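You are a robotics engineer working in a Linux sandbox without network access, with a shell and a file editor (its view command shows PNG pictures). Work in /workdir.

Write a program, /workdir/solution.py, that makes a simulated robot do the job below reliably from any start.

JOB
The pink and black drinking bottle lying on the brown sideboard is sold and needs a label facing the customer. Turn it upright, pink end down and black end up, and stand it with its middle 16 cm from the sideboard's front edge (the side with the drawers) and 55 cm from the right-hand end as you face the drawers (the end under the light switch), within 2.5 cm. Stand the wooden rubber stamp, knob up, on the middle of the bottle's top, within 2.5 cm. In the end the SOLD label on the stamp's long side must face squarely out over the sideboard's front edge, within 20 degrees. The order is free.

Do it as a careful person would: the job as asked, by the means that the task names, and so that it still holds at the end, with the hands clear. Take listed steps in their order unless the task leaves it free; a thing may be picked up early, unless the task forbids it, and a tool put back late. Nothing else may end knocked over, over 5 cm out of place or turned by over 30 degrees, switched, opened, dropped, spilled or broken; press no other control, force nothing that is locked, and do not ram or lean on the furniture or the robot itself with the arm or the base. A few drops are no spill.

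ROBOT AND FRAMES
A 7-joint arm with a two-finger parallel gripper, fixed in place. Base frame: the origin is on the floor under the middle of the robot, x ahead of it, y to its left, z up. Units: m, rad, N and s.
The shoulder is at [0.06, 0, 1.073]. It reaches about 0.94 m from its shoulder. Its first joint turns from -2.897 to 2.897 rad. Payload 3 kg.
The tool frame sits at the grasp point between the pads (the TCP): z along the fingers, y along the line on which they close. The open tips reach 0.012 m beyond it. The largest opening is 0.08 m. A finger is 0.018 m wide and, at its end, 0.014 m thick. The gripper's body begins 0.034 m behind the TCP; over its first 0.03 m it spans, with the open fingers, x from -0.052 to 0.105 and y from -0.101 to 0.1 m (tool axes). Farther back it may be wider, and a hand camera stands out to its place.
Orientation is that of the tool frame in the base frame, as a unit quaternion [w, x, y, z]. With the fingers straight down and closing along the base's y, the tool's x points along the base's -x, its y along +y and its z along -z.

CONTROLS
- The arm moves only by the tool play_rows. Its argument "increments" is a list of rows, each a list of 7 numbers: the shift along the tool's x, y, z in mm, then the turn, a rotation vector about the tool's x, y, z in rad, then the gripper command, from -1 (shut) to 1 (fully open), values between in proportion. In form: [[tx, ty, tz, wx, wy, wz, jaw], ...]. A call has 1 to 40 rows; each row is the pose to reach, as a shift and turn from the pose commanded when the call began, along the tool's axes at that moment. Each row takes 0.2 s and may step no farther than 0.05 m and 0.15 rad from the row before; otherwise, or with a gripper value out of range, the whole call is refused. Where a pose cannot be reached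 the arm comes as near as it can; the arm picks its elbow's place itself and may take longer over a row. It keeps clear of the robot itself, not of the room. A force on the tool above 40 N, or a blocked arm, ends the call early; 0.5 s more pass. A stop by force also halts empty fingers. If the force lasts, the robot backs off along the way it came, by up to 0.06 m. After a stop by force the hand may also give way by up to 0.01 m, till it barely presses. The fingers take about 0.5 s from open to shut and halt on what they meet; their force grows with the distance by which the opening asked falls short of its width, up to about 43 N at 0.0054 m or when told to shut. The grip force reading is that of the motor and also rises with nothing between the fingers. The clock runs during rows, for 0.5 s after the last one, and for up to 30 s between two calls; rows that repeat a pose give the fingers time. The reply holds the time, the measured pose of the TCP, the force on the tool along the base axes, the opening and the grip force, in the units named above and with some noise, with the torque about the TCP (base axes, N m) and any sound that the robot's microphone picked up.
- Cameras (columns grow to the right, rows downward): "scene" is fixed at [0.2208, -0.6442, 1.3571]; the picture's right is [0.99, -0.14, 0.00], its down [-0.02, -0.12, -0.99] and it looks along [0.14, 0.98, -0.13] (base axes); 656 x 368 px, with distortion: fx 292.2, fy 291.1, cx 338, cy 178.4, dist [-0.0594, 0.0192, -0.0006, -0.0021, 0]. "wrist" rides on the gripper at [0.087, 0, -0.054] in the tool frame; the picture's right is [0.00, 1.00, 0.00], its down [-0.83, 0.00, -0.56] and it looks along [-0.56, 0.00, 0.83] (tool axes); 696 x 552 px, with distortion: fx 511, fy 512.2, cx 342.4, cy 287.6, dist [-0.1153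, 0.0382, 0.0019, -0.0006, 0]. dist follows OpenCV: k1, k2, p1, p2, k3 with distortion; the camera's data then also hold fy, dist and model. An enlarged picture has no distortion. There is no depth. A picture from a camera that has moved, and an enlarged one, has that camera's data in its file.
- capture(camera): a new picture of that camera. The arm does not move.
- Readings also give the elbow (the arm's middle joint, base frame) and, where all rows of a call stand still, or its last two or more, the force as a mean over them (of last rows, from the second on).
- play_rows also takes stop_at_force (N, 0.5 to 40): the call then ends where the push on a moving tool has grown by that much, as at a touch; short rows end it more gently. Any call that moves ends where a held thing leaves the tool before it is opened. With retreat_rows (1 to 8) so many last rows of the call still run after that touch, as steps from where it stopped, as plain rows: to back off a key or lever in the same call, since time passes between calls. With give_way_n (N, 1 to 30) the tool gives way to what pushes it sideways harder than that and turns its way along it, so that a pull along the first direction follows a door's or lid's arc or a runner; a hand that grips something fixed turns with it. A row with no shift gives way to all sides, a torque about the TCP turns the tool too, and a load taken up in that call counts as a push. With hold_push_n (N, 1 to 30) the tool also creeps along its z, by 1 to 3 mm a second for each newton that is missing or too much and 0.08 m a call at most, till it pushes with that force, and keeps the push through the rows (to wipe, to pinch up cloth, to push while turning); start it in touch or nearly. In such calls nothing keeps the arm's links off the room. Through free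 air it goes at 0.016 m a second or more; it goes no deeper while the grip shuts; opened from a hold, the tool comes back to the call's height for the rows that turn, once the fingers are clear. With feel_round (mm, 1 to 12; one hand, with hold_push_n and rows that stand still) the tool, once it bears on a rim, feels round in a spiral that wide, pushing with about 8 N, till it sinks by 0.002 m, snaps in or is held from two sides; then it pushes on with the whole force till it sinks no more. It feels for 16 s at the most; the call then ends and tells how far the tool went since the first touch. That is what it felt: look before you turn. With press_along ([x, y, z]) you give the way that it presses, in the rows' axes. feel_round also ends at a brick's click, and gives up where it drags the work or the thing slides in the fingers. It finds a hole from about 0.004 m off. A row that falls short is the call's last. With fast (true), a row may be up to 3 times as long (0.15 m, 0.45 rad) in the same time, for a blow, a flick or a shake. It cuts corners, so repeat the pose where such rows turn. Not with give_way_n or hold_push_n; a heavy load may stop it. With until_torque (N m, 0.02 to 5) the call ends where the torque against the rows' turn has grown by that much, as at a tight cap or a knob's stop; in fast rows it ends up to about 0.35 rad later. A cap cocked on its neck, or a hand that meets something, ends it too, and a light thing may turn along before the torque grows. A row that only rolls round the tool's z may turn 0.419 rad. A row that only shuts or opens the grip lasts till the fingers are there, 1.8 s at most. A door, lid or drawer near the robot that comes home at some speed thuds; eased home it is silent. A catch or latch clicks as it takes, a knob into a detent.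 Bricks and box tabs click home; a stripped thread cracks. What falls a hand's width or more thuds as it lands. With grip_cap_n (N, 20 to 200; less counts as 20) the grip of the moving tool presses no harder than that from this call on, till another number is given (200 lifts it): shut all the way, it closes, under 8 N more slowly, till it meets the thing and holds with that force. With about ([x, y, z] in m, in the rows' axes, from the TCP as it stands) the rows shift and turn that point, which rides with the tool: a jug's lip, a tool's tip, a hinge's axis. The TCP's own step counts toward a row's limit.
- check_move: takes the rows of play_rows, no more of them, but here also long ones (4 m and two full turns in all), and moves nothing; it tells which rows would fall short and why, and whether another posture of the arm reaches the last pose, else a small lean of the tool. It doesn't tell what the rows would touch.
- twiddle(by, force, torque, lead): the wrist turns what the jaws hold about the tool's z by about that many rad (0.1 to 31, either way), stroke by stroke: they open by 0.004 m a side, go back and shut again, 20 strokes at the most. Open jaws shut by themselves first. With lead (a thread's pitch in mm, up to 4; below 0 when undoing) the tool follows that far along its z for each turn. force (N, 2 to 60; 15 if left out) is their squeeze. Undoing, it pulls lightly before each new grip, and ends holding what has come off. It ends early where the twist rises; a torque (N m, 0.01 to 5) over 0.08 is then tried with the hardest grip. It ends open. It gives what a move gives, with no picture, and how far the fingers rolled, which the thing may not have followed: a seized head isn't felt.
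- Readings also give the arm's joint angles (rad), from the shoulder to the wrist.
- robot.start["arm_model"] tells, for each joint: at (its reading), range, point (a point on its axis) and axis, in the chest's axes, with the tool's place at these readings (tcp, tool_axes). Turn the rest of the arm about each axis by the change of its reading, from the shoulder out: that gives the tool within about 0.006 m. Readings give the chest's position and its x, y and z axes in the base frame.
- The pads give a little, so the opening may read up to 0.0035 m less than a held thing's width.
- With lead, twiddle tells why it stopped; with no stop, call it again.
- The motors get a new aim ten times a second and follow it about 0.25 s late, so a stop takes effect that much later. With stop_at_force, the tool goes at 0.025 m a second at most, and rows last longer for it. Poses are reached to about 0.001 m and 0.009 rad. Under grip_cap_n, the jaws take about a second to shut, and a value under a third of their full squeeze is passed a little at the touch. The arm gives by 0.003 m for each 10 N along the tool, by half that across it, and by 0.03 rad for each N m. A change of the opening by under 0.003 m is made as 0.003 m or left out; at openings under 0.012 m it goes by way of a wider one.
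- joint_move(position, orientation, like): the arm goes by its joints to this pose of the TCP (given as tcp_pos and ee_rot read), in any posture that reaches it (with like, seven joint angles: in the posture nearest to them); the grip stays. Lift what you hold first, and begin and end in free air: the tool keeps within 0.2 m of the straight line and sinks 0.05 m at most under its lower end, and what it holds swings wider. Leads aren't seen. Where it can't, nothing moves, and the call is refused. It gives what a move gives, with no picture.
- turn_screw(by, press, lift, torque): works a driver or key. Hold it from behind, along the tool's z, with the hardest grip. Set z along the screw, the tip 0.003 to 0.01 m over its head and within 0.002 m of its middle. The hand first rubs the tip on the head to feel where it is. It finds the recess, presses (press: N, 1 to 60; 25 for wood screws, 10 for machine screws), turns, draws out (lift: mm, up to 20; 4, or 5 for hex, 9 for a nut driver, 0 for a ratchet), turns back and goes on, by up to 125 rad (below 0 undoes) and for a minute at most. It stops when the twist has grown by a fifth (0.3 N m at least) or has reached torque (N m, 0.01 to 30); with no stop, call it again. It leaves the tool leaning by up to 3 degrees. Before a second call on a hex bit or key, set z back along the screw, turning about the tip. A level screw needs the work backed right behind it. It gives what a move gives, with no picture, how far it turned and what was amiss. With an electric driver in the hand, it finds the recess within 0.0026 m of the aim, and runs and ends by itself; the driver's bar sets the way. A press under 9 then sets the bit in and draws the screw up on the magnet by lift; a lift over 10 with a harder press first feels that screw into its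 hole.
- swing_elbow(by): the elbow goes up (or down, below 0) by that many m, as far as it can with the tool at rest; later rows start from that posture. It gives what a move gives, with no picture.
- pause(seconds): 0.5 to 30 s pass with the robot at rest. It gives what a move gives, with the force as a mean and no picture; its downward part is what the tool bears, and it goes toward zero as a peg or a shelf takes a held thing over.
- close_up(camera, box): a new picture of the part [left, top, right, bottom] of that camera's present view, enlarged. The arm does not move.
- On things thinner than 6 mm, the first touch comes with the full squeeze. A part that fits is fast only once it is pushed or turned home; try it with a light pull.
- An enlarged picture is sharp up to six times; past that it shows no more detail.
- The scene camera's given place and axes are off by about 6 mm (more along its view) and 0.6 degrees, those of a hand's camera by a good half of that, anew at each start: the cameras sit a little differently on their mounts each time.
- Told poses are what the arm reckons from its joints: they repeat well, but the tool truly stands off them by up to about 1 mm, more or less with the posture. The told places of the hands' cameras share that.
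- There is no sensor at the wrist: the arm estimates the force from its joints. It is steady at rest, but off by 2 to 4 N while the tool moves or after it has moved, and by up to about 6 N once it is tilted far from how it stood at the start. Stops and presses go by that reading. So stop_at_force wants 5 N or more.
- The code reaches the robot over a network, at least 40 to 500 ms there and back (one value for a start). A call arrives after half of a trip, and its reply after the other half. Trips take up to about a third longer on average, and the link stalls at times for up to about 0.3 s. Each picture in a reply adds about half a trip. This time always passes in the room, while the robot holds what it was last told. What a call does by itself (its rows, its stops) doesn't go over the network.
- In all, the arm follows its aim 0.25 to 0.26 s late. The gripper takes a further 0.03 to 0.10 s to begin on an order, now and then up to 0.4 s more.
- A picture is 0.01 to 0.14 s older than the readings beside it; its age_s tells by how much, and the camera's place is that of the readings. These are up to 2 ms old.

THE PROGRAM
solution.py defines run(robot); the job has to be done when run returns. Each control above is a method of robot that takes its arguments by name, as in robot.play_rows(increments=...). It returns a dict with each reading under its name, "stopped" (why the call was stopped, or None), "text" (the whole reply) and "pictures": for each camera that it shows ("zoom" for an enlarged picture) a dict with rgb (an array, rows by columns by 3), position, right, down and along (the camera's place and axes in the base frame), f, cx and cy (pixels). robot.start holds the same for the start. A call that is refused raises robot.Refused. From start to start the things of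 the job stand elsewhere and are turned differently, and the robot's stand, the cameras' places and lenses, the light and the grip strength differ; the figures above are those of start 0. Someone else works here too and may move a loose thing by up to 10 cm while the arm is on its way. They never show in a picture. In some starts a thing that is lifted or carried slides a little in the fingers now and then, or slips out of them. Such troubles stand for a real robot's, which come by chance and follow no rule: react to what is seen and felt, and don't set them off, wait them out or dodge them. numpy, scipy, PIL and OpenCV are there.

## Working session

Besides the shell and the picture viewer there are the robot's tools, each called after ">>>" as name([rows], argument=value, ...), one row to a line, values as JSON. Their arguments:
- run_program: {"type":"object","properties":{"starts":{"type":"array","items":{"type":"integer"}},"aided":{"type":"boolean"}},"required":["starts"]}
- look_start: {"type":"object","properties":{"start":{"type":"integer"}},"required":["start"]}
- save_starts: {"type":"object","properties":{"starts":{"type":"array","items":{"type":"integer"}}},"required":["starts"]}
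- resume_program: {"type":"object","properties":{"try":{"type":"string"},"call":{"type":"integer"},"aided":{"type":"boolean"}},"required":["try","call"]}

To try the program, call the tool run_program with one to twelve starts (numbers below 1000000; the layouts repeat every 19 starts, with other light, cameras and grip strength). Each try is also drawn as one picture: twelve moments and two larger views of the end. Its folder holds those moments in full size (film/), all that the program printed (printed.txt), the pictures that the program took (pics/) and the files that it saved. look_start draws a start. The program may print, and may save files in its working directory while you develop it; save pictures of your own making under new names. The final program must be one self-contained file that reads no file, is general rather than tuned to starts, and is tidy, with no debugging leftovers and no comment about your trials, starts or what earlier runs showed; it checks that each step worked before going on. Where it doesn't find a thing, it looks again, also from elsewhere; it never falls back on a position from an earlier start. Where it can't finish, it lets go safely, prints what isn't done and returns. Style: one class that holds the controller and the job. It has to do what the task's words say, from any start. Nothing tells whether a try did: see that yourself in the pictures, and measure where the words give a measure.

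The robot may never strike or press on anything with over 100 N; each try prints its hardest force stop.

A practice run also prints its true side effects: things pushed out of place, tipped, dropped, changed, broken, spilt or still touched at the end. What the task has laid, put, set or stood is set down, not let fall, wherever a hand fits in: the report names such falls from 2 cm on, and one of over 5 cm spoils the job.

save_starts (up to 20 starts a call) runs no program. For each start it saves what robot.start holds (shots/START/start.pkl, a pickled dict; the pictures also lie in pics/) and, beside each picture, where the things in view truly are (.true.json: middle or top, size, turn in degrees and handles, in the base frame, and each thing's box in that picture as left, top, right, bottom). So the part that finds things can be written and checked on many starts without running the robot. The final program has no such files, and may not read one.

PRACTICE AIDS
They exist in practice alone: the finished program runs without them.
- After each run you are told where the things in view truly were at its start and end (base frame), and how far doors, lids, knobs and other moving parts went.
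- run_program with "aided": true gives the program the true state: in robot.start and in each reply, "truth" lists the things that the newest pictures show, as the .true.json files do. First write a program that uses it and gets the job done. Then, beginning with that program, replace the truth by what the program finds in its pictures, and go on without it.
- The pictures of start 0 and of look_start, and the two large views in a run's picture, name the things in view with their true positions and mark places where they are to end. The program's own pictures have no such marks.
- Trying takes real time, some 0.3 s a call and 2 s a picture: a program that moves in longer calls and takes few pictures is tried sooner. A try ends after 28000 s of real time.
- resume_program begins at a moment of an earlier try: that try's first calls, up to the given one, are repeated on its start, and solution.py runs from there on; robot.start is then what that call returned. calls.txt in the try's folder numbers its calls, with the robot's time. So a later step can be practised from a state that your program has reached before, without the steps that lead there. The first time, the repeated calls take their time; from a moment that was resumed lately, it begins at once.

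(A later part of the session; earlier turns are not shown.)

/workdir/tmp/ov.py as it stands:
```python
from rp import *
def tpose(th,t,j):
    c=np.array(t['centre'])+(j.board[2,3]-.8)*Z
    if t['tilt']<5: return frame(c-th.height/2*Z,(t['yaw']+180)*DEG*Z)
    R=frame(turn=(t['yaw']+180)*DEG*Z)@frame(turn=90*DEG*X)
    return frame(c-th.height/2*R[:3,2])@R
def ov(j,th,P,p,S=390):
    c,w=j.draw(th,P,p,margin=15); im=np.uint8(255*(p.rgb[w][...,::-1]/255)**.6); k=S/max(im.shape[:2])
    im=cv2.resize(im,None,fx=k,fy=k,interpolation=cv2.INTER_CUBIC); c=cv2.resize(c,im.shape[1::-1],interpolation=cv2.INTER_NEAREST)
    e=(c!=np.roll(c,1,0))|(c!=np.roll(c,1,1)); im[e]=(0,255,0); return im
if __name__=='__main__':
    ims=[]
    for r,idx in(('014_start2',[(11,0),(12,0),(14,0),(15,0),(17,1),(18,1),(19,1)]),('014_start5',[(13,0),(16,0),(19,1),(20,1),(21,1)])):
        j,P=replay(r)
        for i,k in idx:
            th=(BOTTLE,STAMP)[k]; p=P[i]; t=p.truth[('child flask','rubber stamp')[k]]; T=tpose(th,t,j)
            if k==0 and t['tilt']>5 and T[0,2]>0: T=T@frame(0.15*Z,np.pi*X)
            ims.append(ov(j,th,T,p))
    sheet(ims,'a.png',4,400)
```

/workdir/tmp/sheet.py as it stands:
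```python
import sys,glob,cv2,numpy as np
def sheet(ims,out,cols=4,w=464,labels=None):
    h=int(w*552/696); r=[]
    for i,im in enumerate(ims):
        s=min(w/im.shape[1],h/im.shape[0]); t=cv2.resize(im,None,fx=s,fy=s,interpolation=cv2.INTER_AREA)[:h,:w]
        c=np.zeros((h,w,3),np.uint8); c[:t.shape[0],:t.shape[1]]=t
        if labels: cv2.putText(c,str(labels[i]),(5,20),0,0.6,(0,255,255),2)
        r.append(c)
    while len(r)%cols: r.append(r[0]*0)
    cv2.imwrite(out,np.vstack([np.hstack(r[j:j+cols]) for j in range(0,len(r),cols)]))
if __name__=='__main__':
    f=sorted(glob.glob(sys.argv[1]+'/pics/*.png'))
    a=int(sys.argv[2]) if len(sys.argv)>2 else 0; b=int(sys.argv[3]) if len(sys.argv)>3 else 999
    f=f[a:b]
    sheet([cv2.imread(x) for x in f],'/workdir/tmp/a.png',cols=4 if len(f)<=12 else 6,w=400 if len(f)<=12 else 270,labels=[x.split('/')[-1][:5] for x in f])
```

```bash
cd /workdir && sed -n 700,1200p dev.py; cat tmp/mk.sh; cat tmp/t2.py; cat tmp/ed.py; cat tmp/sum.py
```

```text
        self.clutter = self.map_clutter(pictures)
        for picture in overhead:
            self.blank_wall(picture)
        for thing in (BOTTLE, STAMP):
            if self.recognise(thing, overhead) < 0.3:
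                self.search(thing)
            self.erase(thing)

    def bottle_bearing(self):
        """Pan the camera till it shows the pink of the bottle."""
        first = np.clip(bearing(self.tool()[:3, 3] - SHOULDER), -60 * DEG, 60 * DEG)
        for offset in (0, 45, 90, -45, -90):
            self.travel(self.lookout(first + offset * DEG, 0.28))
            picture = self.capture()
            for blob in self.blobs(picture, PINK):
                return bearing(self.on_level(picture, [blob], SHOULDER[2] - 0.25)[0] - SHOULDER)
        raise RuntimeError("the bottle is nowhere to be seen")

    def calibrate(self, pictures):
        """Fit the camera's seat on the hand to details seen twice; gives the height of the top."""
        sift = cv2.SIFT_create(1500, contrastThreshold=0.01)
        found = []
        for picture in pictures:
            keys, descriptors = sift.detectAndCompute(np.uint8(255 * picture.grey), picture.clear)
            rays = np.array([(*key.pt, 1.0) for key in keys]).reshape(-1, 3) @ inv(picture.matrix).T
            found.append((rays / norm(rays, axis=1, keepdims=True), descriptors))
        pairs = []
        for i, j in combinations([k for k, (rays, _) in enumerate(found) if len(rays) > 1], 2):
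            for best, second in cv2.BFMatcher().knnMatch(found[i][1], found[j][1], k=2):
                if best.distance < 0.75 * second.distance:
                    pairs.append((i, j, found[i][0][best.queryIdx], found[j][0][best.trainIdx]))
        if len(pairs) < 30:
            raise RuntimeError("the pictures show too little to measure by")
        first, second, first_rays, second_rays = map(np.array, zip(*pairs))
        told = np.array([picture.told for picture in pictures])

        def meet(seat):
            """By how many pixels each pair of rays misses, and at what height it meets."""
            cameras = told @ frame(seat[:3], seat[3:])
            a = np.einsum("nij,nj->ni", cameras[first, :3, :3], first_rays)
            b = np.einsum("nij,nj->ni", cameras[second, :3, :3], second_rays)
            base, normal = cameras[second, :3, 3] - cameras[first, :3, 3], np.cross(a, b)
            miss = np.sum(normal * base, 1) / np.hypot(norm(np.cross(a, base), axis=1),
                                                       norm(np.cross(b, base), axis=1))
            distance = np.sum(np.cross(base, b) * normal, 1) / np.sum(normal ** 2, 1)
            return miss * pictures[0].matrix[0, 0], cameras[first, 2, 3] + distance * a[:, 2]

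        seat, spread = np.zeros(6), np.repeat([0.003, 0.005], 3)
        likely = np.abs(meet(seat)[0]) < 12
        for scale in (3.0, 0.7):
            seat = least_squares(lambda s: np.r_[meet(s)[0][likely], s / spread], seat,
                                 loss="cauchy", f_scale=scale, x_scale=spread).x
        self.mount = frame(seat[:3], seat[3:])
        miss, heights = meet(seat)
        heights = heights[np.abs(miss) < 1]
        counts, edges = np.histogram(heights, np.arange(0.3, SHOULDER[2], 0.004))
        peak = edges[np.argmax(np.convolve(counts, (1, 2, 1), "same"))] + 0.002
        return np.median(heights[np.abs(heights - peak) < 0.008])

    def follow_front_edge(self, start):
        """Look down from a point on the top, then work along its front edge to the right end."""
        outward = bearing(start - SHOULDER)
        for short in (0.06, 0.18, -0.02):
            lens = start - short * heading(outward) + 0.62 * Z
            self.travel(self.camera_pose(lens, outward, 3 * DEG, np.pi))
            pictures = [self.capture()]
            guess = frame(start - 0.2 * heading(outward), (outward - 90 * DEG) * Z)
            edge, length = self.front_edge(pictures, guess, 0.22, np.arange(-60, 61, 1.0))
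            if length > 0.15:
                break
        else:
            raise RuntimeError("the sideboard's front edge is not to be seen")
        edge = edge @ frame((apply(inv(edge), start)[0], 0, 0))
        for index in range(8):
            edge = edge @ frame((0.16, 0, 0))
            self.travel(self.overhead(edge, 0.06 + 0.07 * (index % 2)))
            pictures.append(self.capture())
            edge = self.front_edge(pictures[1:], edge, 0.07, np.arange(-3, 3.1, 0.5))[0]
            self.board, length = self.right_end(pictures[-2:], edge @ frame((0.08, 0, 0)), 0.14)
            if length > 0.12:
                return pictures
        self.board = None
        raise RuntimeError("the sideboard's right end is not to be seen")

    def overhead(self, edge, inward):
        """The tool's pose for looking down on the top from inward of a point on the front edge."""
        lens = apply(edge, (0, inward, 0.62))
        azimuth = min(bearing(edge[:3, 1]), bearing(lens - SHOULDER) + 10 * DEG)
        return self.camera_pose(lens, azimuth, 12 * DEG, np.pi)

    def step_profile(self, pictures, line, span, search):
        """Near a pose's x axis, the line with the top on its +y side and light ground beyond.

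        Gives its offset along y and the length over which it shows.
        """
        cell = 0.002
        size = (int((span[1] - span[0]) / cell), int(2 * search / cell) + 5)
        plane = line @ frame((span[0], -search - 2 * cell, 0))
        total, views = 0.0, 0.0
        for picture in pictures:
            light, seen = self.flatten(picture, picture.light, plane, cell, size)
            seen = seen[:-4] & seen[4:]
            total += np.clip((light[:-4] - light[4:]) / 0.6, 0, 1) * (light[:-4] > 0.35) * seen
            views += seen
        profile = ndimage.gaussian_filter1d(np.sum(total / np.maximum(views, 1), axis=1) * cell, 1)
        return np.argmax(profile) * cell - search, profile.max()

    def front_edge(self, pictures, guess, search, turns):
        lines = [guess @ frame(turn=turn * DEG * Z) for turn in turns]
        fits = [self.step_profile(pictures, line, (-0.9, 0.4), search) for line in lines]
        best = int(np.argmax([length for _, length in fits]))
        return lines[best] @ frame(fits[best][0] * Y), fits[best][1]

    def right_end(self, pictures, guess, search):
        offset, length = self.step_profile(pictures, guess @ frame(turn=90 * DEG * Z), (0, 0.35), search)
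        return guess @ frame(-offset * X), length

    def wall_distance(self, pictures):
        """How far behind the front edge the yellow wall rises from the top."""
        plane, cell = self.board @ frame((-0.7, 0.25, 0)), 0.004
        flats = [self.flatten(p, p.yellowness, plane, cell, (100, 100)) for p in pictures]
        yellow = sum(np.sum((flat > 0.1) & seen, axis=1) for flat, seen in flats)
        share = yellow / np.maximum(sum(seen.sum(axis=1) for _, seen in flats), 1)
        return 0.25 + cell * np.argmax(np.append(share, 1.0) > 0.6)

    def map_clutter(self, pictures):
        """Points on whatever stands on the top.

        The pictures are laid over each other at one height after another. An edge in a picture
        gets the height at which they agree best; where several pictures put an edge at one
        place, something reaches up to there from the top.
        """
        cell, rise = 0.003, 0.005
        size = (int(1.4 / cell), int(self.depth / cell))
        floor = self.board @ frame((-1.37, 0, 0))
        levels = np.arange(0, 0.45, rise)
        greys = [cv2.GaussianBlur(picture.grey, (0, 0), 1.0) for picture in pictures]
        edges = [np.argwhere(cv2.Canny(np.uint8(255 * grey), 12, 28) * picture.clear)[:, ::-1]
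                 for picture, grey in zip(pictures, greys)]
        scores = [np.zeros((len(levels), len(pixels)), np.float32) for pixels in edges]
        for index, level in enumerate(levels):
            plane, details, views = raised(floor, level), [], 0
            for picture, grey in zip(pictures, greys):
                flat, seen = self.flatten(picture, grey, plane, cell, size)
                detail = flat - cv2.GaussianBlur(flat, (0, 0), 1.3)
                details.append(seen * detail / np.sqrt(cv2.GaussianBlur(detail ** 2, (0, 0), 2) + 1.6e-5))
                views = views + seen
            products = sum(details) ** 2 - sum(detail ** 2 for detail in details)
            agreement = cv2.GaussianBlur(products, (0, 0), 2) / np.maximum(views * (views - 1), 12)
            for picture, pixels, score in zip(pictures, edges, scores):
                cells = np.c_[pixels, np.ones(len(pixels))] @ inv(self.homography(picture, plane, cell)).T
                score[index] = ndimage.map_coordinates(agreement, (cells[:, 1::-1] / cells[:, 2:]).T, order=0)

        votes = np.zeros((size[0] // 2 + 1, size[1] // 2 + 1, len(levels)), np.uint8)
        voxel = np.array([2 * cell, 2 * cell, rise])
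        for picture, pixels, score in zip(pictures, edges, scores):
            sure = score.max(axis=0) > 0.25
            points = self.on_level(picture, pixels[sure], floor[2, 3] + levels[score.argmax(axis=0)[sure]])
            hits = np.zeros_like(votes)
            voxels = np.clip(np.rint(apply(inv(floor), points) / voxel), 0, np.array(votes.shape) - 1)
            hits[tuple(voxels.astype(int).T)] = 1
            votes += hits
        groups, _ = ndimage.label(votes >= 2, np.ones((3, 3, 3)))
        weight = np.bincount(groups.ravel(), (votes >= 3).ravel())
        solid = (groups > 0) & (weight[groups] >= 5)
        tops = (solid * np.arange(len(levels))).max(axis=2)
        points = [(i, j, k) for i, j in np.argwhere(tops >= 2) for k in range(tops[i, j], 0, -2)]
        return apply(floor, np.reshape(points, (-1, 3)) * voxel)

    def erase(self, thing):
        """Take a thing out of the clutter: it is tracked by itself."""
        local = apply(inv(self.where[thing.name]), self.clutter)
        own = np.zeros(len(local), bool)
        for low, high, radius in thing.boxes:
            own |= norm(np.maximum(np.maximum(low - local, local - high), 0), axis=1) < radius + 0.018
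        self.clutter = self.clutter[~own]

    # ------------------------------------------------------------------ the things

    def inspect(self, thing):
        """Measure a thing's pose on close views, searching for it if it is not where it was."""
        pictures = []
        for _ in range(MOST_LOOKS):
            pictures = pictures[-2:] + [self.close_view(thing, pictures)]
            if self.recognise(thing, pictures) > 0.15:
                if self.sharpen(thing, pictures):
                    return
            elif len(pictures) > 1:
                self.search(thing)
                pictures = []
        del self.where[thing.name]
        raise RuntimeError(f"the {thing.name} cannot be made out")

    def search(self, thing):
        """Look over the whole top, from above and then from the front, till a thing shows."""
        last = self.middle(thing) if thing.name in self.where else self.goal()[:3, 3]
        stations = sorted((self.board @ frame((-x, 0, 0)) for x in (0.15, 0.35, 0.55, 0.75, 0.95, 1.1)),
                          key=lambda edge: norm(edge[:3, 3] - last))
        pictures, evidence = [], 0.0
        for tool in ([self.overhead(edge, 0.1) for edge in stations]
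                     + [self.lookout(bearing(edge[:3, 3] - SHOULDER), 0.3) for edge in stations]):
            if evidence < 0.3 and self.travel(tool):
                pictures.append(self.capture())
                evidence = self.recognise(thing, pictures)
        if evidence < 0.15:
            self.where.pop(thing.name, None)
            raise RuntimeError(f"the {thing.name} is not to be seen on the sideboard")

    def close_view(self, thing, earlier):
        """A picture of a thing from a new side; for the stamp, onto one of its long sides."""
        pose, target = self.where[thing.name], self.middle(thing)
        everything, others = self.obstacles(), self.obstacles(thing) - target
        others = others[norm(others, axis=1) > 0.045]
        used = [target - self.camera(picture)[:3, 3] for picture in earlier]
        views = []
        for azimuth, pitch, distance in product(np.arange(0, 360, 15) * DEG,
                                                (12 * DEG, 28 * DEG, 44 * DEG), (0.28, 0.36)):
            sight = np.sin(pitch) * heading(azimuth) - np.cos(pitch) * Z
            tool = self.camera_pose(target - distance * sight, azimuth, pitch)
            if (all(angle(sight, other) > 25 * DEG for other in used)
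                    and self.gaps(tool, HAND_BOXES, everything).min() > 0.03):
                hidden = np.any(norm(np.cross(others[others @ sight < 0], sight), axis=1) < 0.04)
                shows = abs(sight @ pose[:3, 1]) if thing is STAMP else norm(np.cross(sight, pose[:3, 2]))
                views.append((3 * distance + 3 * hidden - 2 * min(shows, 0.65), tool))
        strains = self.postures([tool for _, tool in views], self.joints())[1]
        for _, tool in cheapest(((cost + strain, tool) for (cost, tool), strain in zip(views, strains)), 12):
            if self.travel(tool):
                break
        return self.capture()

    def candidates(self, thing, picture):
        """Poses on the top in which a thing could be what a picture shows of its colour."""
        rests = [self.settled(thing, frame(turn=turn), self.board[2, 3]) for turn in thing.rests]
        if thing is STAMP and BOTTLE.name in self.where and self.upright(BOTTLE):
            rests.append(raised(rests[0], BOTTLE.height))
        poses = []
        for blob, rest in product(self.blobs(picture, thing.colour), rests):
            guesses = []
            for yaw in np.arange(0, 360, 20) * DEG:
                pose = frame(turn=yaw * Z) @ rest
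                centre = apply(pose, thing.colour_height * Z)
                pose = frame(self.on_level(picture, [blob], centre[2])[0] - centre) @ pose
                if self.possible(thing, pose):
                    guesses.append((-self.compare(thing, pose, picture)[0], pose))
            poses += [self.fit(thing, pose, [picture], (0.05, 0.05, 0, 0, 0, 1.0))
                      for cost, pose in cheapest(guesses, 2) if cost < 0]
        return [pose for pose in poses if self.possible(thing, pose)]

    def possible(self, thing, pose):
        """Whether the top, or the bottle, would bear a thing in this pose."""
        x, y, z = apply(inv(self.board) @ pose, thing.height / 2 * Z)
        if z > BOTTLE.height:
            return norm(pose[:3, 3] - self.bottle_top()) < 0.12
        return -1.35 < x < 0.01 and -0.01 < y < self.depth

    def in_view(self, thing, pose, picture):
        pixels = self.project(picture, apply(pose, np.outer((0, 0.5, 1), thing.height * Z)))
        return ndimage.map_coordinates(picture.clear, pixels.T[::-1], order=0).all()

    def recognise(self, thing, pictures):
        """Take the pose that the pictures bear out best; gives the weight of that evidence."""
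        best = 0.0
        for picture in pictures:
            if thing.name not in picture.candidates:
                picture.candidates[thing.name] = self.candidates(thing, picture)
            for pose in picture.candidates[thing.name]:
                evidence = sum(max(0.0, self.match(thing, pose, other) - 0.5)
                               for other in pictures if self.in_view(thing, pose, other))
                if evidence > max(best, 0.15):
                    best, self.where[thing.name] = evidence, pose
        return best

    def sharpen(self, thing, pictures):
        """Refine a thing's pose on the pictures that show it. False unless two bear it out."""
        def score(pose):
            return sum(self.compare(thing, pose, picture)[0] for picture in pictures)

        pose = self.where[thing.name]
        pictures = [picture for picture in pictures
                    if self.in_view(thing, pose, picture) and self.match(thing, pose, picture) > 0.35]
        if len(pictures) < 2:
            return False
        starts = [pose] if thing.label is None else [pose, pose @ frame(turn=np.pi * Z)]
        poses = sorted((self.fit(thing, start, pictures, (0.02, 0.02, 0, 0, 0, 0.5))
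                        for start in starts), key=score, reverse=True)
        if len(poses) > 1 and score(poses[1]) > 0.98 * score(poses[0]):
            return False
        leaning = self.fit(thing, poses[0], pictures, (0.02, 0.02, 0.02, 0.3, 0.3, 0.5))
        pose = leaning if score(leaning) > 1.08 * score(poses[0]) else poses[0]
        if sum(self.match(thing, pose, picture) > 0.7 for picture in pictures) < 2:
            return False
        self.where[thing.name] = pose
        return True

    def still_there(self, thing, picture=None):
        """Check on a new picture that a thing has not been moved, and update its pose."""
        picture, before = picture or self.capture(), self.where[thing.name]
        pose = self.fit(thing, before, [picture], (0.01, 0.01, 0, 0, 0, 0.2))
        match, change = self.match(thing, pose, picture), inv(before) @ pose
        if match > 0.75:
            self.where[thing.name] = pose
        shift = norm(apply(change, thing.height / 2 * Z) - thing.height / 2 * Z)
        return match > 0.45 and shift < 0.012

    def measure_hold(self, picture):
        """See how the held thing now sits in the fingers."""
        (thing, grasp), tool = self.held, self.tool()
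        pose = self.fit(thing, tool @ inv(grasp), [picture], (0.008, 0.001, 0.008, 0.03, 0.12, 0.1), tool)
        if self.match(thing, pose, picture) > 0.6:
            self.held = (thing, inv(pose) @ tool)

    def fit(self, thing, pose, pictures, spread, axes=None):
        """Shift and turn a pose to cover the thing's colours best.

        spread tells how far it is expected to be off, along and about the given axes (by
        default the base's, at the thing's middle); a zero holds that freedom fixed.
        """
        if axes is None:
            axes = frame(apply(pose, thing.height / 2 * Z))
        spread = np.array(spread)
        free, local = spread > 0, inv(axes) @ pose
        unit = np.repeat([1.0, 2 / thing.height], 3)[free]
        area = max(sum(self.compare(thing, pose, picture)[1] for picture in pictures), 100)

        def moved(values):
            change = np.zeros(6)
            change[free] = values * unit
            return axes @ frame(change[:3], change[3:]) @ local

        def cost(values):
            score = sum(self.compare(thing, moved(values), picture)[0] for picture in pictures)
            return 0.002 * np.sum((values * unit / spread[free]) ** 2) - score / area

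        values = np.zeros(len(unit))
        for step in (0.005, 0.002):
            simplex = values + step * np.vstack([np.zeros(len(unit)), np.eye(len(unit))])
            values = minimize(cost, values, method="Nelder-Mead",
                              options={"initial_simplex": simplex, "xatol": 2e-4, "fatol": 1e-3}).x
        return moved(values)

    def draw(self, thing, pose, picture, margin=0):
        """The thing's colours as a picture would show them, and the window that they lie in."""
        eye = apply(inv(pose), self.camera(picture)[:3, 3])
        shapes = []
        for colour, points in sorted(thing.parts, key=lambda part: -abs(part[1][:, 2].mean() - eye[2])):
            shapes.append((colour, points))
            if thing.label is not None and points is thing.parts[0][1] and eye[1] > thing.label[0, 1]:
                shapes.append((PAPER, thing.label))
        pixels = self.project(picture, apply(pose, np.vstack([points for _, points in shapes])))
        size = picture.clear.shape[::-1]
        pixels = np.clip(pixels, -5000, 5000)
        low = np.clip(pixels.min(axis=0) - margin, 0, np.subtract(size, 1)).astype(int)
        high = np.clip(pixels.max(axis=0) + margin + 2, low + 1, size).astype(int)
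        canvas = np.zeros((high - low)[::-1], np.uint8)
        pixels, first = np.int32((pixels - low) * 16), 0
        for colour, points in shapes:
            cv2.fillConvexPoly(canvas, cv2.convexHull(pixels[first:first + len(points)]), colour, shift=4)
            first += len(points)
        return canvas, np.s_[low[1]:high[1], low[0]:high[0]]

    def compare(self, thing, pose, picture):
        """The sum of the votes for a thing's colours where it would show, and that area."""
        canvas, window = self.draw(thing, pose, picture)
        score = sum(float(picture.votes[colour][window][canvas == colour].sum())
                    for colour in {colour for colour, _ in thing.parts})
        return score, np.count_nonzero(canvas)

    def match(self, thing, pose, picture):
        """From 0 to 1: how well the thing's colours show where they should, the main one only there."""
        canvas, window = self.draw(thing, pose, picture, margin=12)
        both, either = 0, 0
        for colour in {colour for colour, _ in thing.parts}:
            votes = picture.votes[colour][window]
            model = (canvas == colour) & (votes != 0)
            both += np.count_nonzero(model & (votes > 0))
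            either += np.count_nonzero(model | ((votes > 0) & (colour == thing.colour)))
        return both / max(either, 400)


def run(robot):
    BottleJob(robot).run()
#!/bin/bash
# usage: mk.sh [drops, e.g. s, b, bs]
cd /workdir; cat dev.py tmp/hook.py | sed "s/^_DROP = ''/_DROP = '$1'/" > solution.py; python3 -m py_compile solution.py && echo built
from ov import *
j,P=replay('014_start2'); j.where['bottle']=j.goal(); j.reading=P[35].reading
print(j.recognise(STAMP,P[34:36]),j.sharpen(STAMP,P[34:36]),j.middle(STAMP))
ro=j.route
def route(a,b,pts,load=None):
    r=ro(a,b,pts,load); print('  route',bool(load),np.round(a,1),np.round(b,1),bool(r),np.round(load[1][:3,2],2) if load else ''); return r
j.route=route
def tr(thing,targets):
    t=time.time();p=j.plan(thing,targets); print(time.time()-t,p and (np.round(p.grasp[:3,2:].T,3),np.round(p.target[:3,3],2))); return p
j.transfer=tr; j.rearrange(STAMP)
s=open('/workdir/dev.py').read()
def sub(a,b):
    global s
    assert s.count(a)==1,(s.count(a),a)
    s=s.replace(a,b)
def section(start,end,new):
    global s
    i=s.index(start); k=s.index(end,i); s=s[:i]+new+s[k:]
def save(): open('/workdir/dev.py','w').write(s)
import sys,glob,re,pickle,numpy as np
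U=np.array([1,-1,0])/2**.5;V=np.array([1,1,0])/2**.5
for d in sorted(glob.glob('/workdir/runs/%s_*'%sys.argv[1]),key=lambda d:int(d.split('start')[1])):
    L=open(d+'/log.txt').read().split('\n'); n=int(d.split('start')[1])
    ev=[]
    for l in L:
        s=l.strip()
        if s.startswith('< plan'):
            m=re.search(r'pick \[(.*?)\] place \[(.*?)\]',s)
            if m:
                a,b=[np.array(x.split(),float) for x in m.groups()]; ev.append('[%.0f/%.0f>%.0f/%.0f]'%(np.hypot(*a[:2]),a[2],np.hypot(*b[:2]),b[2]))
            else: ev.append('NOPLAN')
        elif s.startswith('> transfer'): ev.append(s.split()[2][0].upper())
        elif s.startswith('check:'): ev.append('c')
        elif s.startswith('< measure_hold'):
            m=re.search(r'shift \[(.*?)\] turn \[(.*?)\] w (\S+) m(\S+)',s); ev.append('h(%.0f,%.0f,w%.0f,%s)'%(np.linalg.norm(np.array(m[1].split(),float)),np.linalg.norm(np.array(m[2].split(),float)),float(m[3])*1000,m[4]))
        elif s.startswith('< sharpen False'): ev.append('.')
        elif re.match(r'< (pick|set_down|still_there|sharpen|travel|follow) False',s): ev.append('!'+s.split()[1])
        elif re.match(r'> (search|rearrange|let_go)',s): ev.append(s.split()[1].upper())
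        elif s.startswith('stop') and 'as much as was asked' not in s: ev.append('STOP:'+s[5:50])
        elif s.startswith(('THUD','REFUSED','Traceback','OFFPOSTURE','INJECT')): ev.append(s[:40])
        elif s.startswith('< recognise 0.0'): ev.append('!rec')
        elif s.startswith('END'): ev.append('t'+s.split()[2])
    lo=min([float(x) for l in L if ('sharpen True' in l or 'still_there True' in l) for x in re.findall(r' m(\d\.\d+)',l)] or [0])
    print(n,'L%d'%(n%19),' '.join(ev).replace('c c','cc').replace('c c','cc'),'lo',lo,open(d+'/printed.txt').read().strip()[:200])
```

```bash
cd /workdir/tmp && cat hook.py && cat ov.py rp.py && time python3 t2.py 2>&1 | tail -50
```

```text
# ---- development logging
_DROP = ''
import pickle as _pk, time as _tm, traceback as _tb
class _Rec:
    def __init__(s, r, log):
        s.r, s.start, s.Refused, s.calls, s.log = r, r.start, r.Refused, [], log
        s.truth = {t['name']: t for t in r.start.get('truth', [])}; s.n = 0; s.t = 0; s.npic = 0
    def __getattr__(s, name):
        def f(**kw):
            try:
                o = getattr(s.r, name)(**kw)
            except s.Refused as e:
                s.log('   REFUSED', name, e); s.calls.append((name, kw, None)); raise
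            s.calls.append((name, kw, o)); s.n += 1; s.t = o.get('time', s.t)
            s.truth.update({t['name']: t for t in o.get('truth', [])})
            if name == 'capture': s.npic += 1
            if name == 'joint_move' and np.abs(np.array(o['joint angles']) - kw['like']).max() > 0.15: s.log('   OFFPOSTURE', np.round(kw['like'], 2), np.round(o['joint angles'], 2))
            if o.get('stopped') or (name == 'play_rows' and 'out of reach' in o['text']):
                s.log('   stop', o.get('stopped'), 'reach' if 'out of reach' in o['text'] else '', np.round(o['tcp_pos'], 4), o['force'])
            if name == 'check_move' and 'every row' not in o['text']: s.log('   check:', o['text'][:260].replace('\n', ' '))
            if 'thud' in o.get('text', ''): s.log('   THUD')
            return o
        return f
def _pose(j, th, P):
    m = apply(P, th.height / 2 * Z)
    return '%s %s tilt %.0f yaw %.0f' % (th.name, np.round(m, 3), angle(P[:3, 2], Z) / DEG, (bearing(P[:3, 1]) / DEG + 270) % 360 - 180)
def _co(T): return np.round([angle(T[:3, 2], -Z) / DEG, 0, bearing(-T[:3, 0]) / DEG])
def run(robot, aided_print=True):
    out = open('log.txt', 'w'); depth = [0]
    def log(*a): print(*a, file=out, flush=True)
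    rec = _Rec(robot, log); job = BottleJob(rec)
    def wrap(name):
        g = getattr(job, name)
        def f(*a, **k):
            t0 = _tm.process_time(); th = a[0] if a and hasattr(a[0], 'parts') else (job.held[0] if job.held else None)
            if name in ('transfer', 'inspect', 'search', 'rearrange', 'let_go', 'survey', 'pick', 'carry'): log(' ' * depth[0] + '>', name, th.name if th else '', 'call', rec.n, 'pic', rec.npic, 't', rec.t)
            g0 = job.held[1] if job.held else None
            depth[0] += 1
            try: r = g(*a, **k)
            finally: depth[0] -= 1
            x = ''
            if name == 'plan' and r:
                P = job.where[th.name]; x = 'grasp@%s pick %s place %s n %d %d' % (np.round(r.grasp[:3, 3], 3), _co(P @ r.grasp), _co(r.target @ r.grasp), len(r.approach), len(r.carry))
            elif name in ('recognise', 'sharpen', 'still_there') and th.name in job.where:
                x = _pose(job, th, job.where[th.name]); T = rec.truth.get({'bottle': 'child flask', 'stamp': 'rubber stamp'}[th.name])
                if T: x += ' err %s truth tilt %s yaw %s' % (np.round((job.middle(th) - T['centre']) * 1000), T['tilt'], T['yaw'])
            elif name == 'measure_hold':
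                d = inv(job.held[1]) @ g0; d = inv(g0) @ job.held[1]; x = 'shift %s turn %s w %s' % (np.round(d[:3, 3] * 1000, 1), np.round(turn_of(d) / DEG, 1), job.reading['grip_width'])
            elif name == 'survey':
                x = 'board %s %.1f depth %.3f clutter %d' % (np.round(job.board[:3, 3], 3), bearing(job.board[:3, 0]) / DEG, job.depth, len(job.clutter))
                _pk.dump((job.mount, job.board, job.depth, job.clutter, job.where), open('state.pkl', 'wb'))
            elif name in ('pick', 'set_down', 'carry'): x = 'w %s q %s' % (job.reading['grip_width'], np.round(job.reading['joint angles'], 2))
            if not (name in ('move', 'travel', 'follow') and r):
                log(' ' * depth[0] + '<', name, r if isinstance(r, (bool, np.bool_)) or r is None else '%.2f' % r if isinstance(r, float) else '', x, 'm%.2f' % job.last_match if name in ('recognise', 'sharpen', 'still_there', 'measure_hold') else '', 'pic', rec.npic, 'cpu %.1f' % (_tm.process_time() - t0))
            return r
        setattr(job, name, f)
    for name in 'survey transfer plan pick carry set_down measure_hold release let_go inspect search rearrange recognise sharpen still_there move travel follow'.split(): wrap(name)
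    match = job.match; job.last_match = 0
    def m(*a): job.last_match = match(*a); return job.last_match
    if _DROP: _inject(job, rec, log)
    job.match = m
    try: job.run()
    except Exception: log(_tb.format_exc()); print(_tb.format_exc()[-600:])
    finally:
        log('END t', rec.t, 'calls', rec.n, 'pics', rec.npic, 'cpu', _tm.process_time())
        _pk.dump((robot.start, rec.calls), open('rec.pkl', 'wb'))

def _inject(job, rec, log):
    """practice only: open the fingers in mid-carry"""
    rng = np.random.default_rng(int(abs(rec.start['pictures']['wrist']['rgb'].astype(float).sum())) % 2 ** 31)
    todo = list(_DROP); follow = job.follow
    def f(path):
        if job.held and todo and job.held[0].name[0] == todo[0]:
            todo.pop(0); P = job.between(job.joints(), path, 0.05); k = int(rng.uniform(0.15, 0.95) * len(P))
            follow([p for p in P[:k + 1][::-4][::-1]])
            T = job.tool(); T2 = T @ frame(turn=rng.normal(0, 0.15, 3) * (1, 1, 0))
            job.move(T2); log('   INJECT at', np.round(T[:3, 3], 3))
            job.set_opening(0.08); job.set_opening(0.08); job.set_opening(0.0)
            return False
        return follow(path)
    job.follow = f
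from rp import *
def tpose(th,t,j):
    c=np.array(t['centre'])+(j.board[2,3]-.8)*Z
    if t['tilt']<5: return frame(c-th.height/2*Z,(t['yaw']+180)*DEG*Z)
    R=frame(turn=(t['yaw']+180)*DEG*Z)@frame(turn=90*DEG*X)
    return frame(c-th.height/2*R[:3,2])@R
def ov(j,th,P,p,S=390):
    c,w=j.draw(th,P,p,margin=15); im=np.uint8(255*(p.rgb[w][...,::-1]/255)**.6); k=S/max(im.shape[:2])
    im=cv2.resize(im,None,fx=k,fy=k,interpolation=cv2.INTER_CUBIC); c=cv2.resize(c,im.shape[1::-1],interpolation=cv2.INTER_NEAREST)
    e=(c!=np.roll(c,1,0))|(c!=np.roll(c,1,1)); im[e]=(0,255,0); return im
if __name__=='__main__':
    ims=[]
    for r,idx in(('014_start2',[(11,0),(12,0),(14,0),(15,0),(17,1),(18,1),(19,1)]),('014_start5',[(13,0),(16,0),(19,1),(20,1),(21,1)])):
        j,P=replay(r)
        for i,k in idx:
            th=(BOTTLE,STAMP)[k]; p=P[i]; t=p.truth[('child flask','rubber stamp')[k]]; T=tpose(th,t,j)
            if k==0 and t['tilt']>5 and T[0,2]>0: T=T@frame(0.15*Z,np.pi*X)
            ims.append(ov(j,th,T,p))
    sheet(ims,'a.png',4,400)
import sys,pickle,time,importlib,glob; sys.path.insert(0,'/workdir'); sys.path.insert(0,'/workdir/tmp')
from dev import *
from sheet import sheet
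np.set_printoptions(suppress=True,linewidth=200)
U=np.array([1,-1,0])/2**.5;V=np.array([1,1,0])/2**.5
class Fake:
    Refused=ValueError
    def __init__(s,start): s.start=start
def replay(run,state=True):
    st,calls=pickle.load(open('/workdir/runs/'+run+'/rec.pkl','rb')); j=BottleJob(Fake(st)); P=[]; T={t['name']:t for t in st.get('truth',[])}
    for i,(n,kw,o) in enumerate(calls):
        if o is None: continue
        T.update({t['name']:t for t in o.get('truth',[])})
        if n=='capture':
            s=o['pictures']['wrist']; p=j.develop(s); p.call=i+1; p.truth=dict(T); p.reading=j.reading; p.shot=s
            p.rgb=cv2.undistort(np.asarray(s['rgb']),p.matrix,np.array(s['dist'])); P.append(p)
        elif n!='check_move' and 'tcp_pos' in o: j.reading=o
    if state:
        j.mount,j.board,j.depth,j.clutter,j.where=pickle.load(open('/workdir/runs/'+run+'/state.pkl','rb'))
        for p in P: j.blank_wall(p)
    return j,P
def votes(p): return np.uint8(np.clip(np.dstack([p.votes[BLACK]*2,p.votes[WOOD],p.votes[PINK]]),0,1)*255)
  route True [-0.4  0.8  0.9  2.1 -2.4  0.3 -1.3] [ 1.6  0.9 -0.6  1.5 -0.4  0.3  1.3] False [ 0.    0.71 -0.71]
  route False [ 0.5  0.3  0.1  1.9 -0.1  1.1 -0.9] [-0.6  0.7  1.   2.3 -2.5  0.3 -1.2] True 
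  route True [-0.4  0.8  0.9  2.1 -2.4  0.3 -1.3] [ 1.5  0.9 -0.5  1.6 -0.2 -0.   0.8] False [ 0.    0.71 -0.71]
  route False [ 0.5  0.3  0.1  1.9 -0.1  1.1 -0.9] [-0.6  0.7  1.   2.3 -2.5  0.3 -1.2] True 
  route True [-0.4  0.8  0.9  2.1 -2.4  0.3 -1.3] [ 1.7  1.  -0.7  1.3 -0.3  0.7  1.5] False [ 0.    0.71 -0.71]
  route False [ 0.5  0.3  0.1  1.9 -0.1  1.1 -0.9] [-0.6  0.7  1.   2.3 -2.5  0.3 -1.2] True 
  route True [-0.4  0.8  0.9  2.1 -2.4  0.3 -1.3] [ 2.   1.  -0.9  1.8 -0.1  0.4  1.4] False [ 0.    0.71 -0.71]
  route False [ 0.5  0.3  0.1  1.9 -0.1  1.1 -0.9] [-0.6  0.7  1.   2.3 -2.5  0.3 -1.2] True 
  route True [-0.4  0.8  0.9  2.1 -2.4  0.3 -1.3] [ 1.9  1.1 -1.   1.5  0.   0.8  1.6] False [ 0.    0.71 -0.71]
  route False [ 0.5  0.3  0.1  1.9 -0.1  1.1 -0.9] [-0.6  0.7  1.   2.3 -2.5  0.3 -1.2] True 
  route True [-0.4  0.8  0.9  2.1 -2.4  0.3 -1.3] [ 1.6  1.2 -0.7  1.  -0.1  1.1  1.7] False [ 0.    0.71 -0.71]
  route False [ 0.5  0.3  0.1  1.9 -0.1  1.1 -0.9] [-0.6  0.7  1.   2.3 -2.5  0.3 -1.2] True 
  route True [-0.4  0.8  0.9  2.1 -2.4  0.3 -1.3] [ 1.6  0.7 -0.4  1.9  0.7 -0.2 -0.2] False [ 0.    0.71 -0.71]
  route False [ 0.5  0.3  0.1  1.9 -0.1  1.1 -0.9] [-0.6  0.7  1.   2.3 -2.5  0.3 -1.2] True 
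  route True [-0.4  0.8  0.9  2.1 -2.4  0.3 -1.3] [ 1.8  1.2 -1.   1.2  0.2  1.3  1.7] False [ 0.    0.71 -0.71]
  route False [ 0.5  0.3  0.1  1.9 -0.1  1.1 -0.9] [-0.6  0.7  1.   2.3 -2.5  0.3 -1.2] True 
  route True [-0.4  0.8  0.9  2.1 -2.4  0.3 -1.3] [ 1.9  0.9 -0.9  1.9  0.   0.1  1. ] False [ 0.    0.71 -0.71]
  route False [ 0.5  0.3  0.1  1.9 -0.1  1.1 -0.9] [-0.6  0.7  1.   2.3 -2.5  0.3 -1.2] True 
  route True [-0.4  0.8  0.9  2.1 -2.4  0.3 -1.3] [ 1.   0.7  0.1  2.   0.1 -0.3 -0.1] False [ 0.    0.71 -0.71]
  route False [ 0.5  0.3  0.1  1.9 -0.1  1.1 -0.9] [-0.6  0.7  1.   2.3 -2.5  0.3 -1.2] True 
  route True [-0.4  0.8  0.9  2.1 -2.4  0.3 -1.3] [ 1.   0.8  0.3  1.5  1.   0.1 -1.4] False [ 0.    0.71 -0.71]
9.506965160369873 None
  route False [ 0.5  0.3  0.1  1.9 -0.1  1.1 -0.9] [ 0.7  0.4 -0.   2.   0.   0.7 -0.1] True 
  route True [ 0.6  0.5 -0.   2.   0.   0.7 -0.1] [ 1.1  1.1 -0.   1.   0.   1.1 -0. ] False [ 0.  1. -0.]
  route False [ 0.5  0.3  0.1  1.9 -0.1  1.1 -0.9] [ 0.7  0.4 -0.1  2.2  0.1  0.4 -0.1] True 
  route True [ 0.7  0.5 -0.   2.1  0.1  0.4 -0.1] [ 1.1  0.9 -0.   1.3  0.   0.8 -0. ] False [ 0.    0.98 -0.17]
  route False [ 0.5  0.3  0.1  1.9 -0.1  1.1 -0.9] [ 0.7  0.4 -0.   2.   0.   0.7 -0.1] True 
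  route True [ 0.6  0.5 -0.   2.   0.   0.7 -0.1] [ 1.1  1.1 -0.   1.   0.   1.1 -0.4] False [ 0.  1. -0.]
  route False [ 0.5  0.3  0.1  1.9 -0.1  1.1 -0.9] [ 0.7  0.4 -0.   2.   0.   0.7 -0.1] True 
  route True [ 0.6  0.5 -0.   2.   0.   0.7 -0.1] [ 1.1  1.1 -0.   1.   0.   1.1  0.3] False [ 0.  1. -0.]
  route False [ 0.5  0.3  0.1  1.9 -0.1  1.1 -0.9] [ 0.1  0.4  0.5  2.2 -0.3  0.5 -3. ] True 
  route True [ 0.2  0.5  0.4  2.1 -0.4  0.4 -2.9] [ 0.9  0.9  0.3  1.3 -0.3  0.8 -3. ] False [ 0.    0.98 -0.17]
  route False [ 0.5  0.3  0.1  1.9 -0.1  1.1 -0.9] [ 0.7  0.4 -0.1  2.2  0.1  0.4 -0.1] True 
  route True [ 0.7  0.5 -0.   2.1  0.1  0.4 -0.1] [ 1.1  0.9  0.   1.3  0.1  0.8 -0.4] False [ 0.    0.98 -0.17]
  route False [ 0.5  0.3  0.1  1.9 -0.1  1.1 -0.9] [ 0.7  0.4 -0.1  2.2  0.1  0.4 -0.1] True 
  route True [ 0.7  0.5 -0.   2.1  0.1  0.4 -0.1] [ 1.2  0.7 -0.1  1.7 -0.   0.6  0.4] False [ 0.    0.98 -0.17]
  route False [ 0.5  0.3  0.1  1.9 -0.1  1.1 -0.9] [ 0.7  0.4 -0.1  2.2  0.1  0.4 -0.1] True 
  route True [ 0.7  0.5 -0.   2.1  0.1  0.4 -0.1] [ 1.2  0.9 -0.1  1.3 -0.   0.8  0.4] False [ 0.    0.98 -0.17]
  route False [ 0.5  0.3  0.1  1.9 -0.1  1.1 -0.9] [ 0.2  0.5  0.4  2.  -0.3  0.8 -3. ] True 
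  route True [ 0.2  0.6  0.4  2.  -0.3  0.7 -3. ] [ 1.   1.1  0.2  1.  -0.2  1.1 -3.1] False [ 0.  1. -0.]
  route False [ 0.5  0.3  0.1  1.9 -0.1  1.1 -0.9] [ 0.1  0.4  0.5  2.3 -0.6  0.2 -2.8] True 
  route True [ 0.2  0.5  0.4  2.2 -0.6  0.2 -2.7] [ 0.9  0.9  0.3  1.5 -0.4  0.5 -2.9] False [ 0.    0.94 -0.34]
  route False [ 0.5  0.3  0.1  1.9 -0.1  1.1 -0.9] [ 0.7  0.4 -0.   2.   0.   0.7 -0.1] True 
  route True [ 0.6  0.5 -0.   2.   0.   0.7 -0.1] [ 1.1  0.8 -0.1  1.5  0.1  0.9  0.7] False [ 0.  1. -0.]
  route False [ 0.5  0.3  0.1  1.9 -0.1  1.1 -0.9] [ 0.8  0.3 -0.1  2.3  0.2  0.2 -0.3] True 
  route True [ 0.7  0.5 -0.1  2.2  0.3  0.1 -0.3] [ 1.2  0.8 -0.   1.5  0.1  0.5 -0. ] False [ 0.    0.94 -0.34]
  route False [ 0.5  0.3  0.1  1.9 -0.1  1.1 -0.9] [ 0.6  0.5 -0.   1.9  0.   0.8 -0.1] True 
  route True [ 0.6  0.6 -0.   1.9  0.   0.7 -0.1] [ 1.1  0.8 -0.   1.4  0.   0.9 -0.4] True [ 0.  1. -0.]
4.792189359664917 (array([[ 0.   ,  1.   , -0.   ],
       [ 0.   ,  0.   ,  0.034]]), array([0.4 , 0.68, 0.82]))
real	0m20.096s
user	0m19.590s
sys	0m1.297s
```

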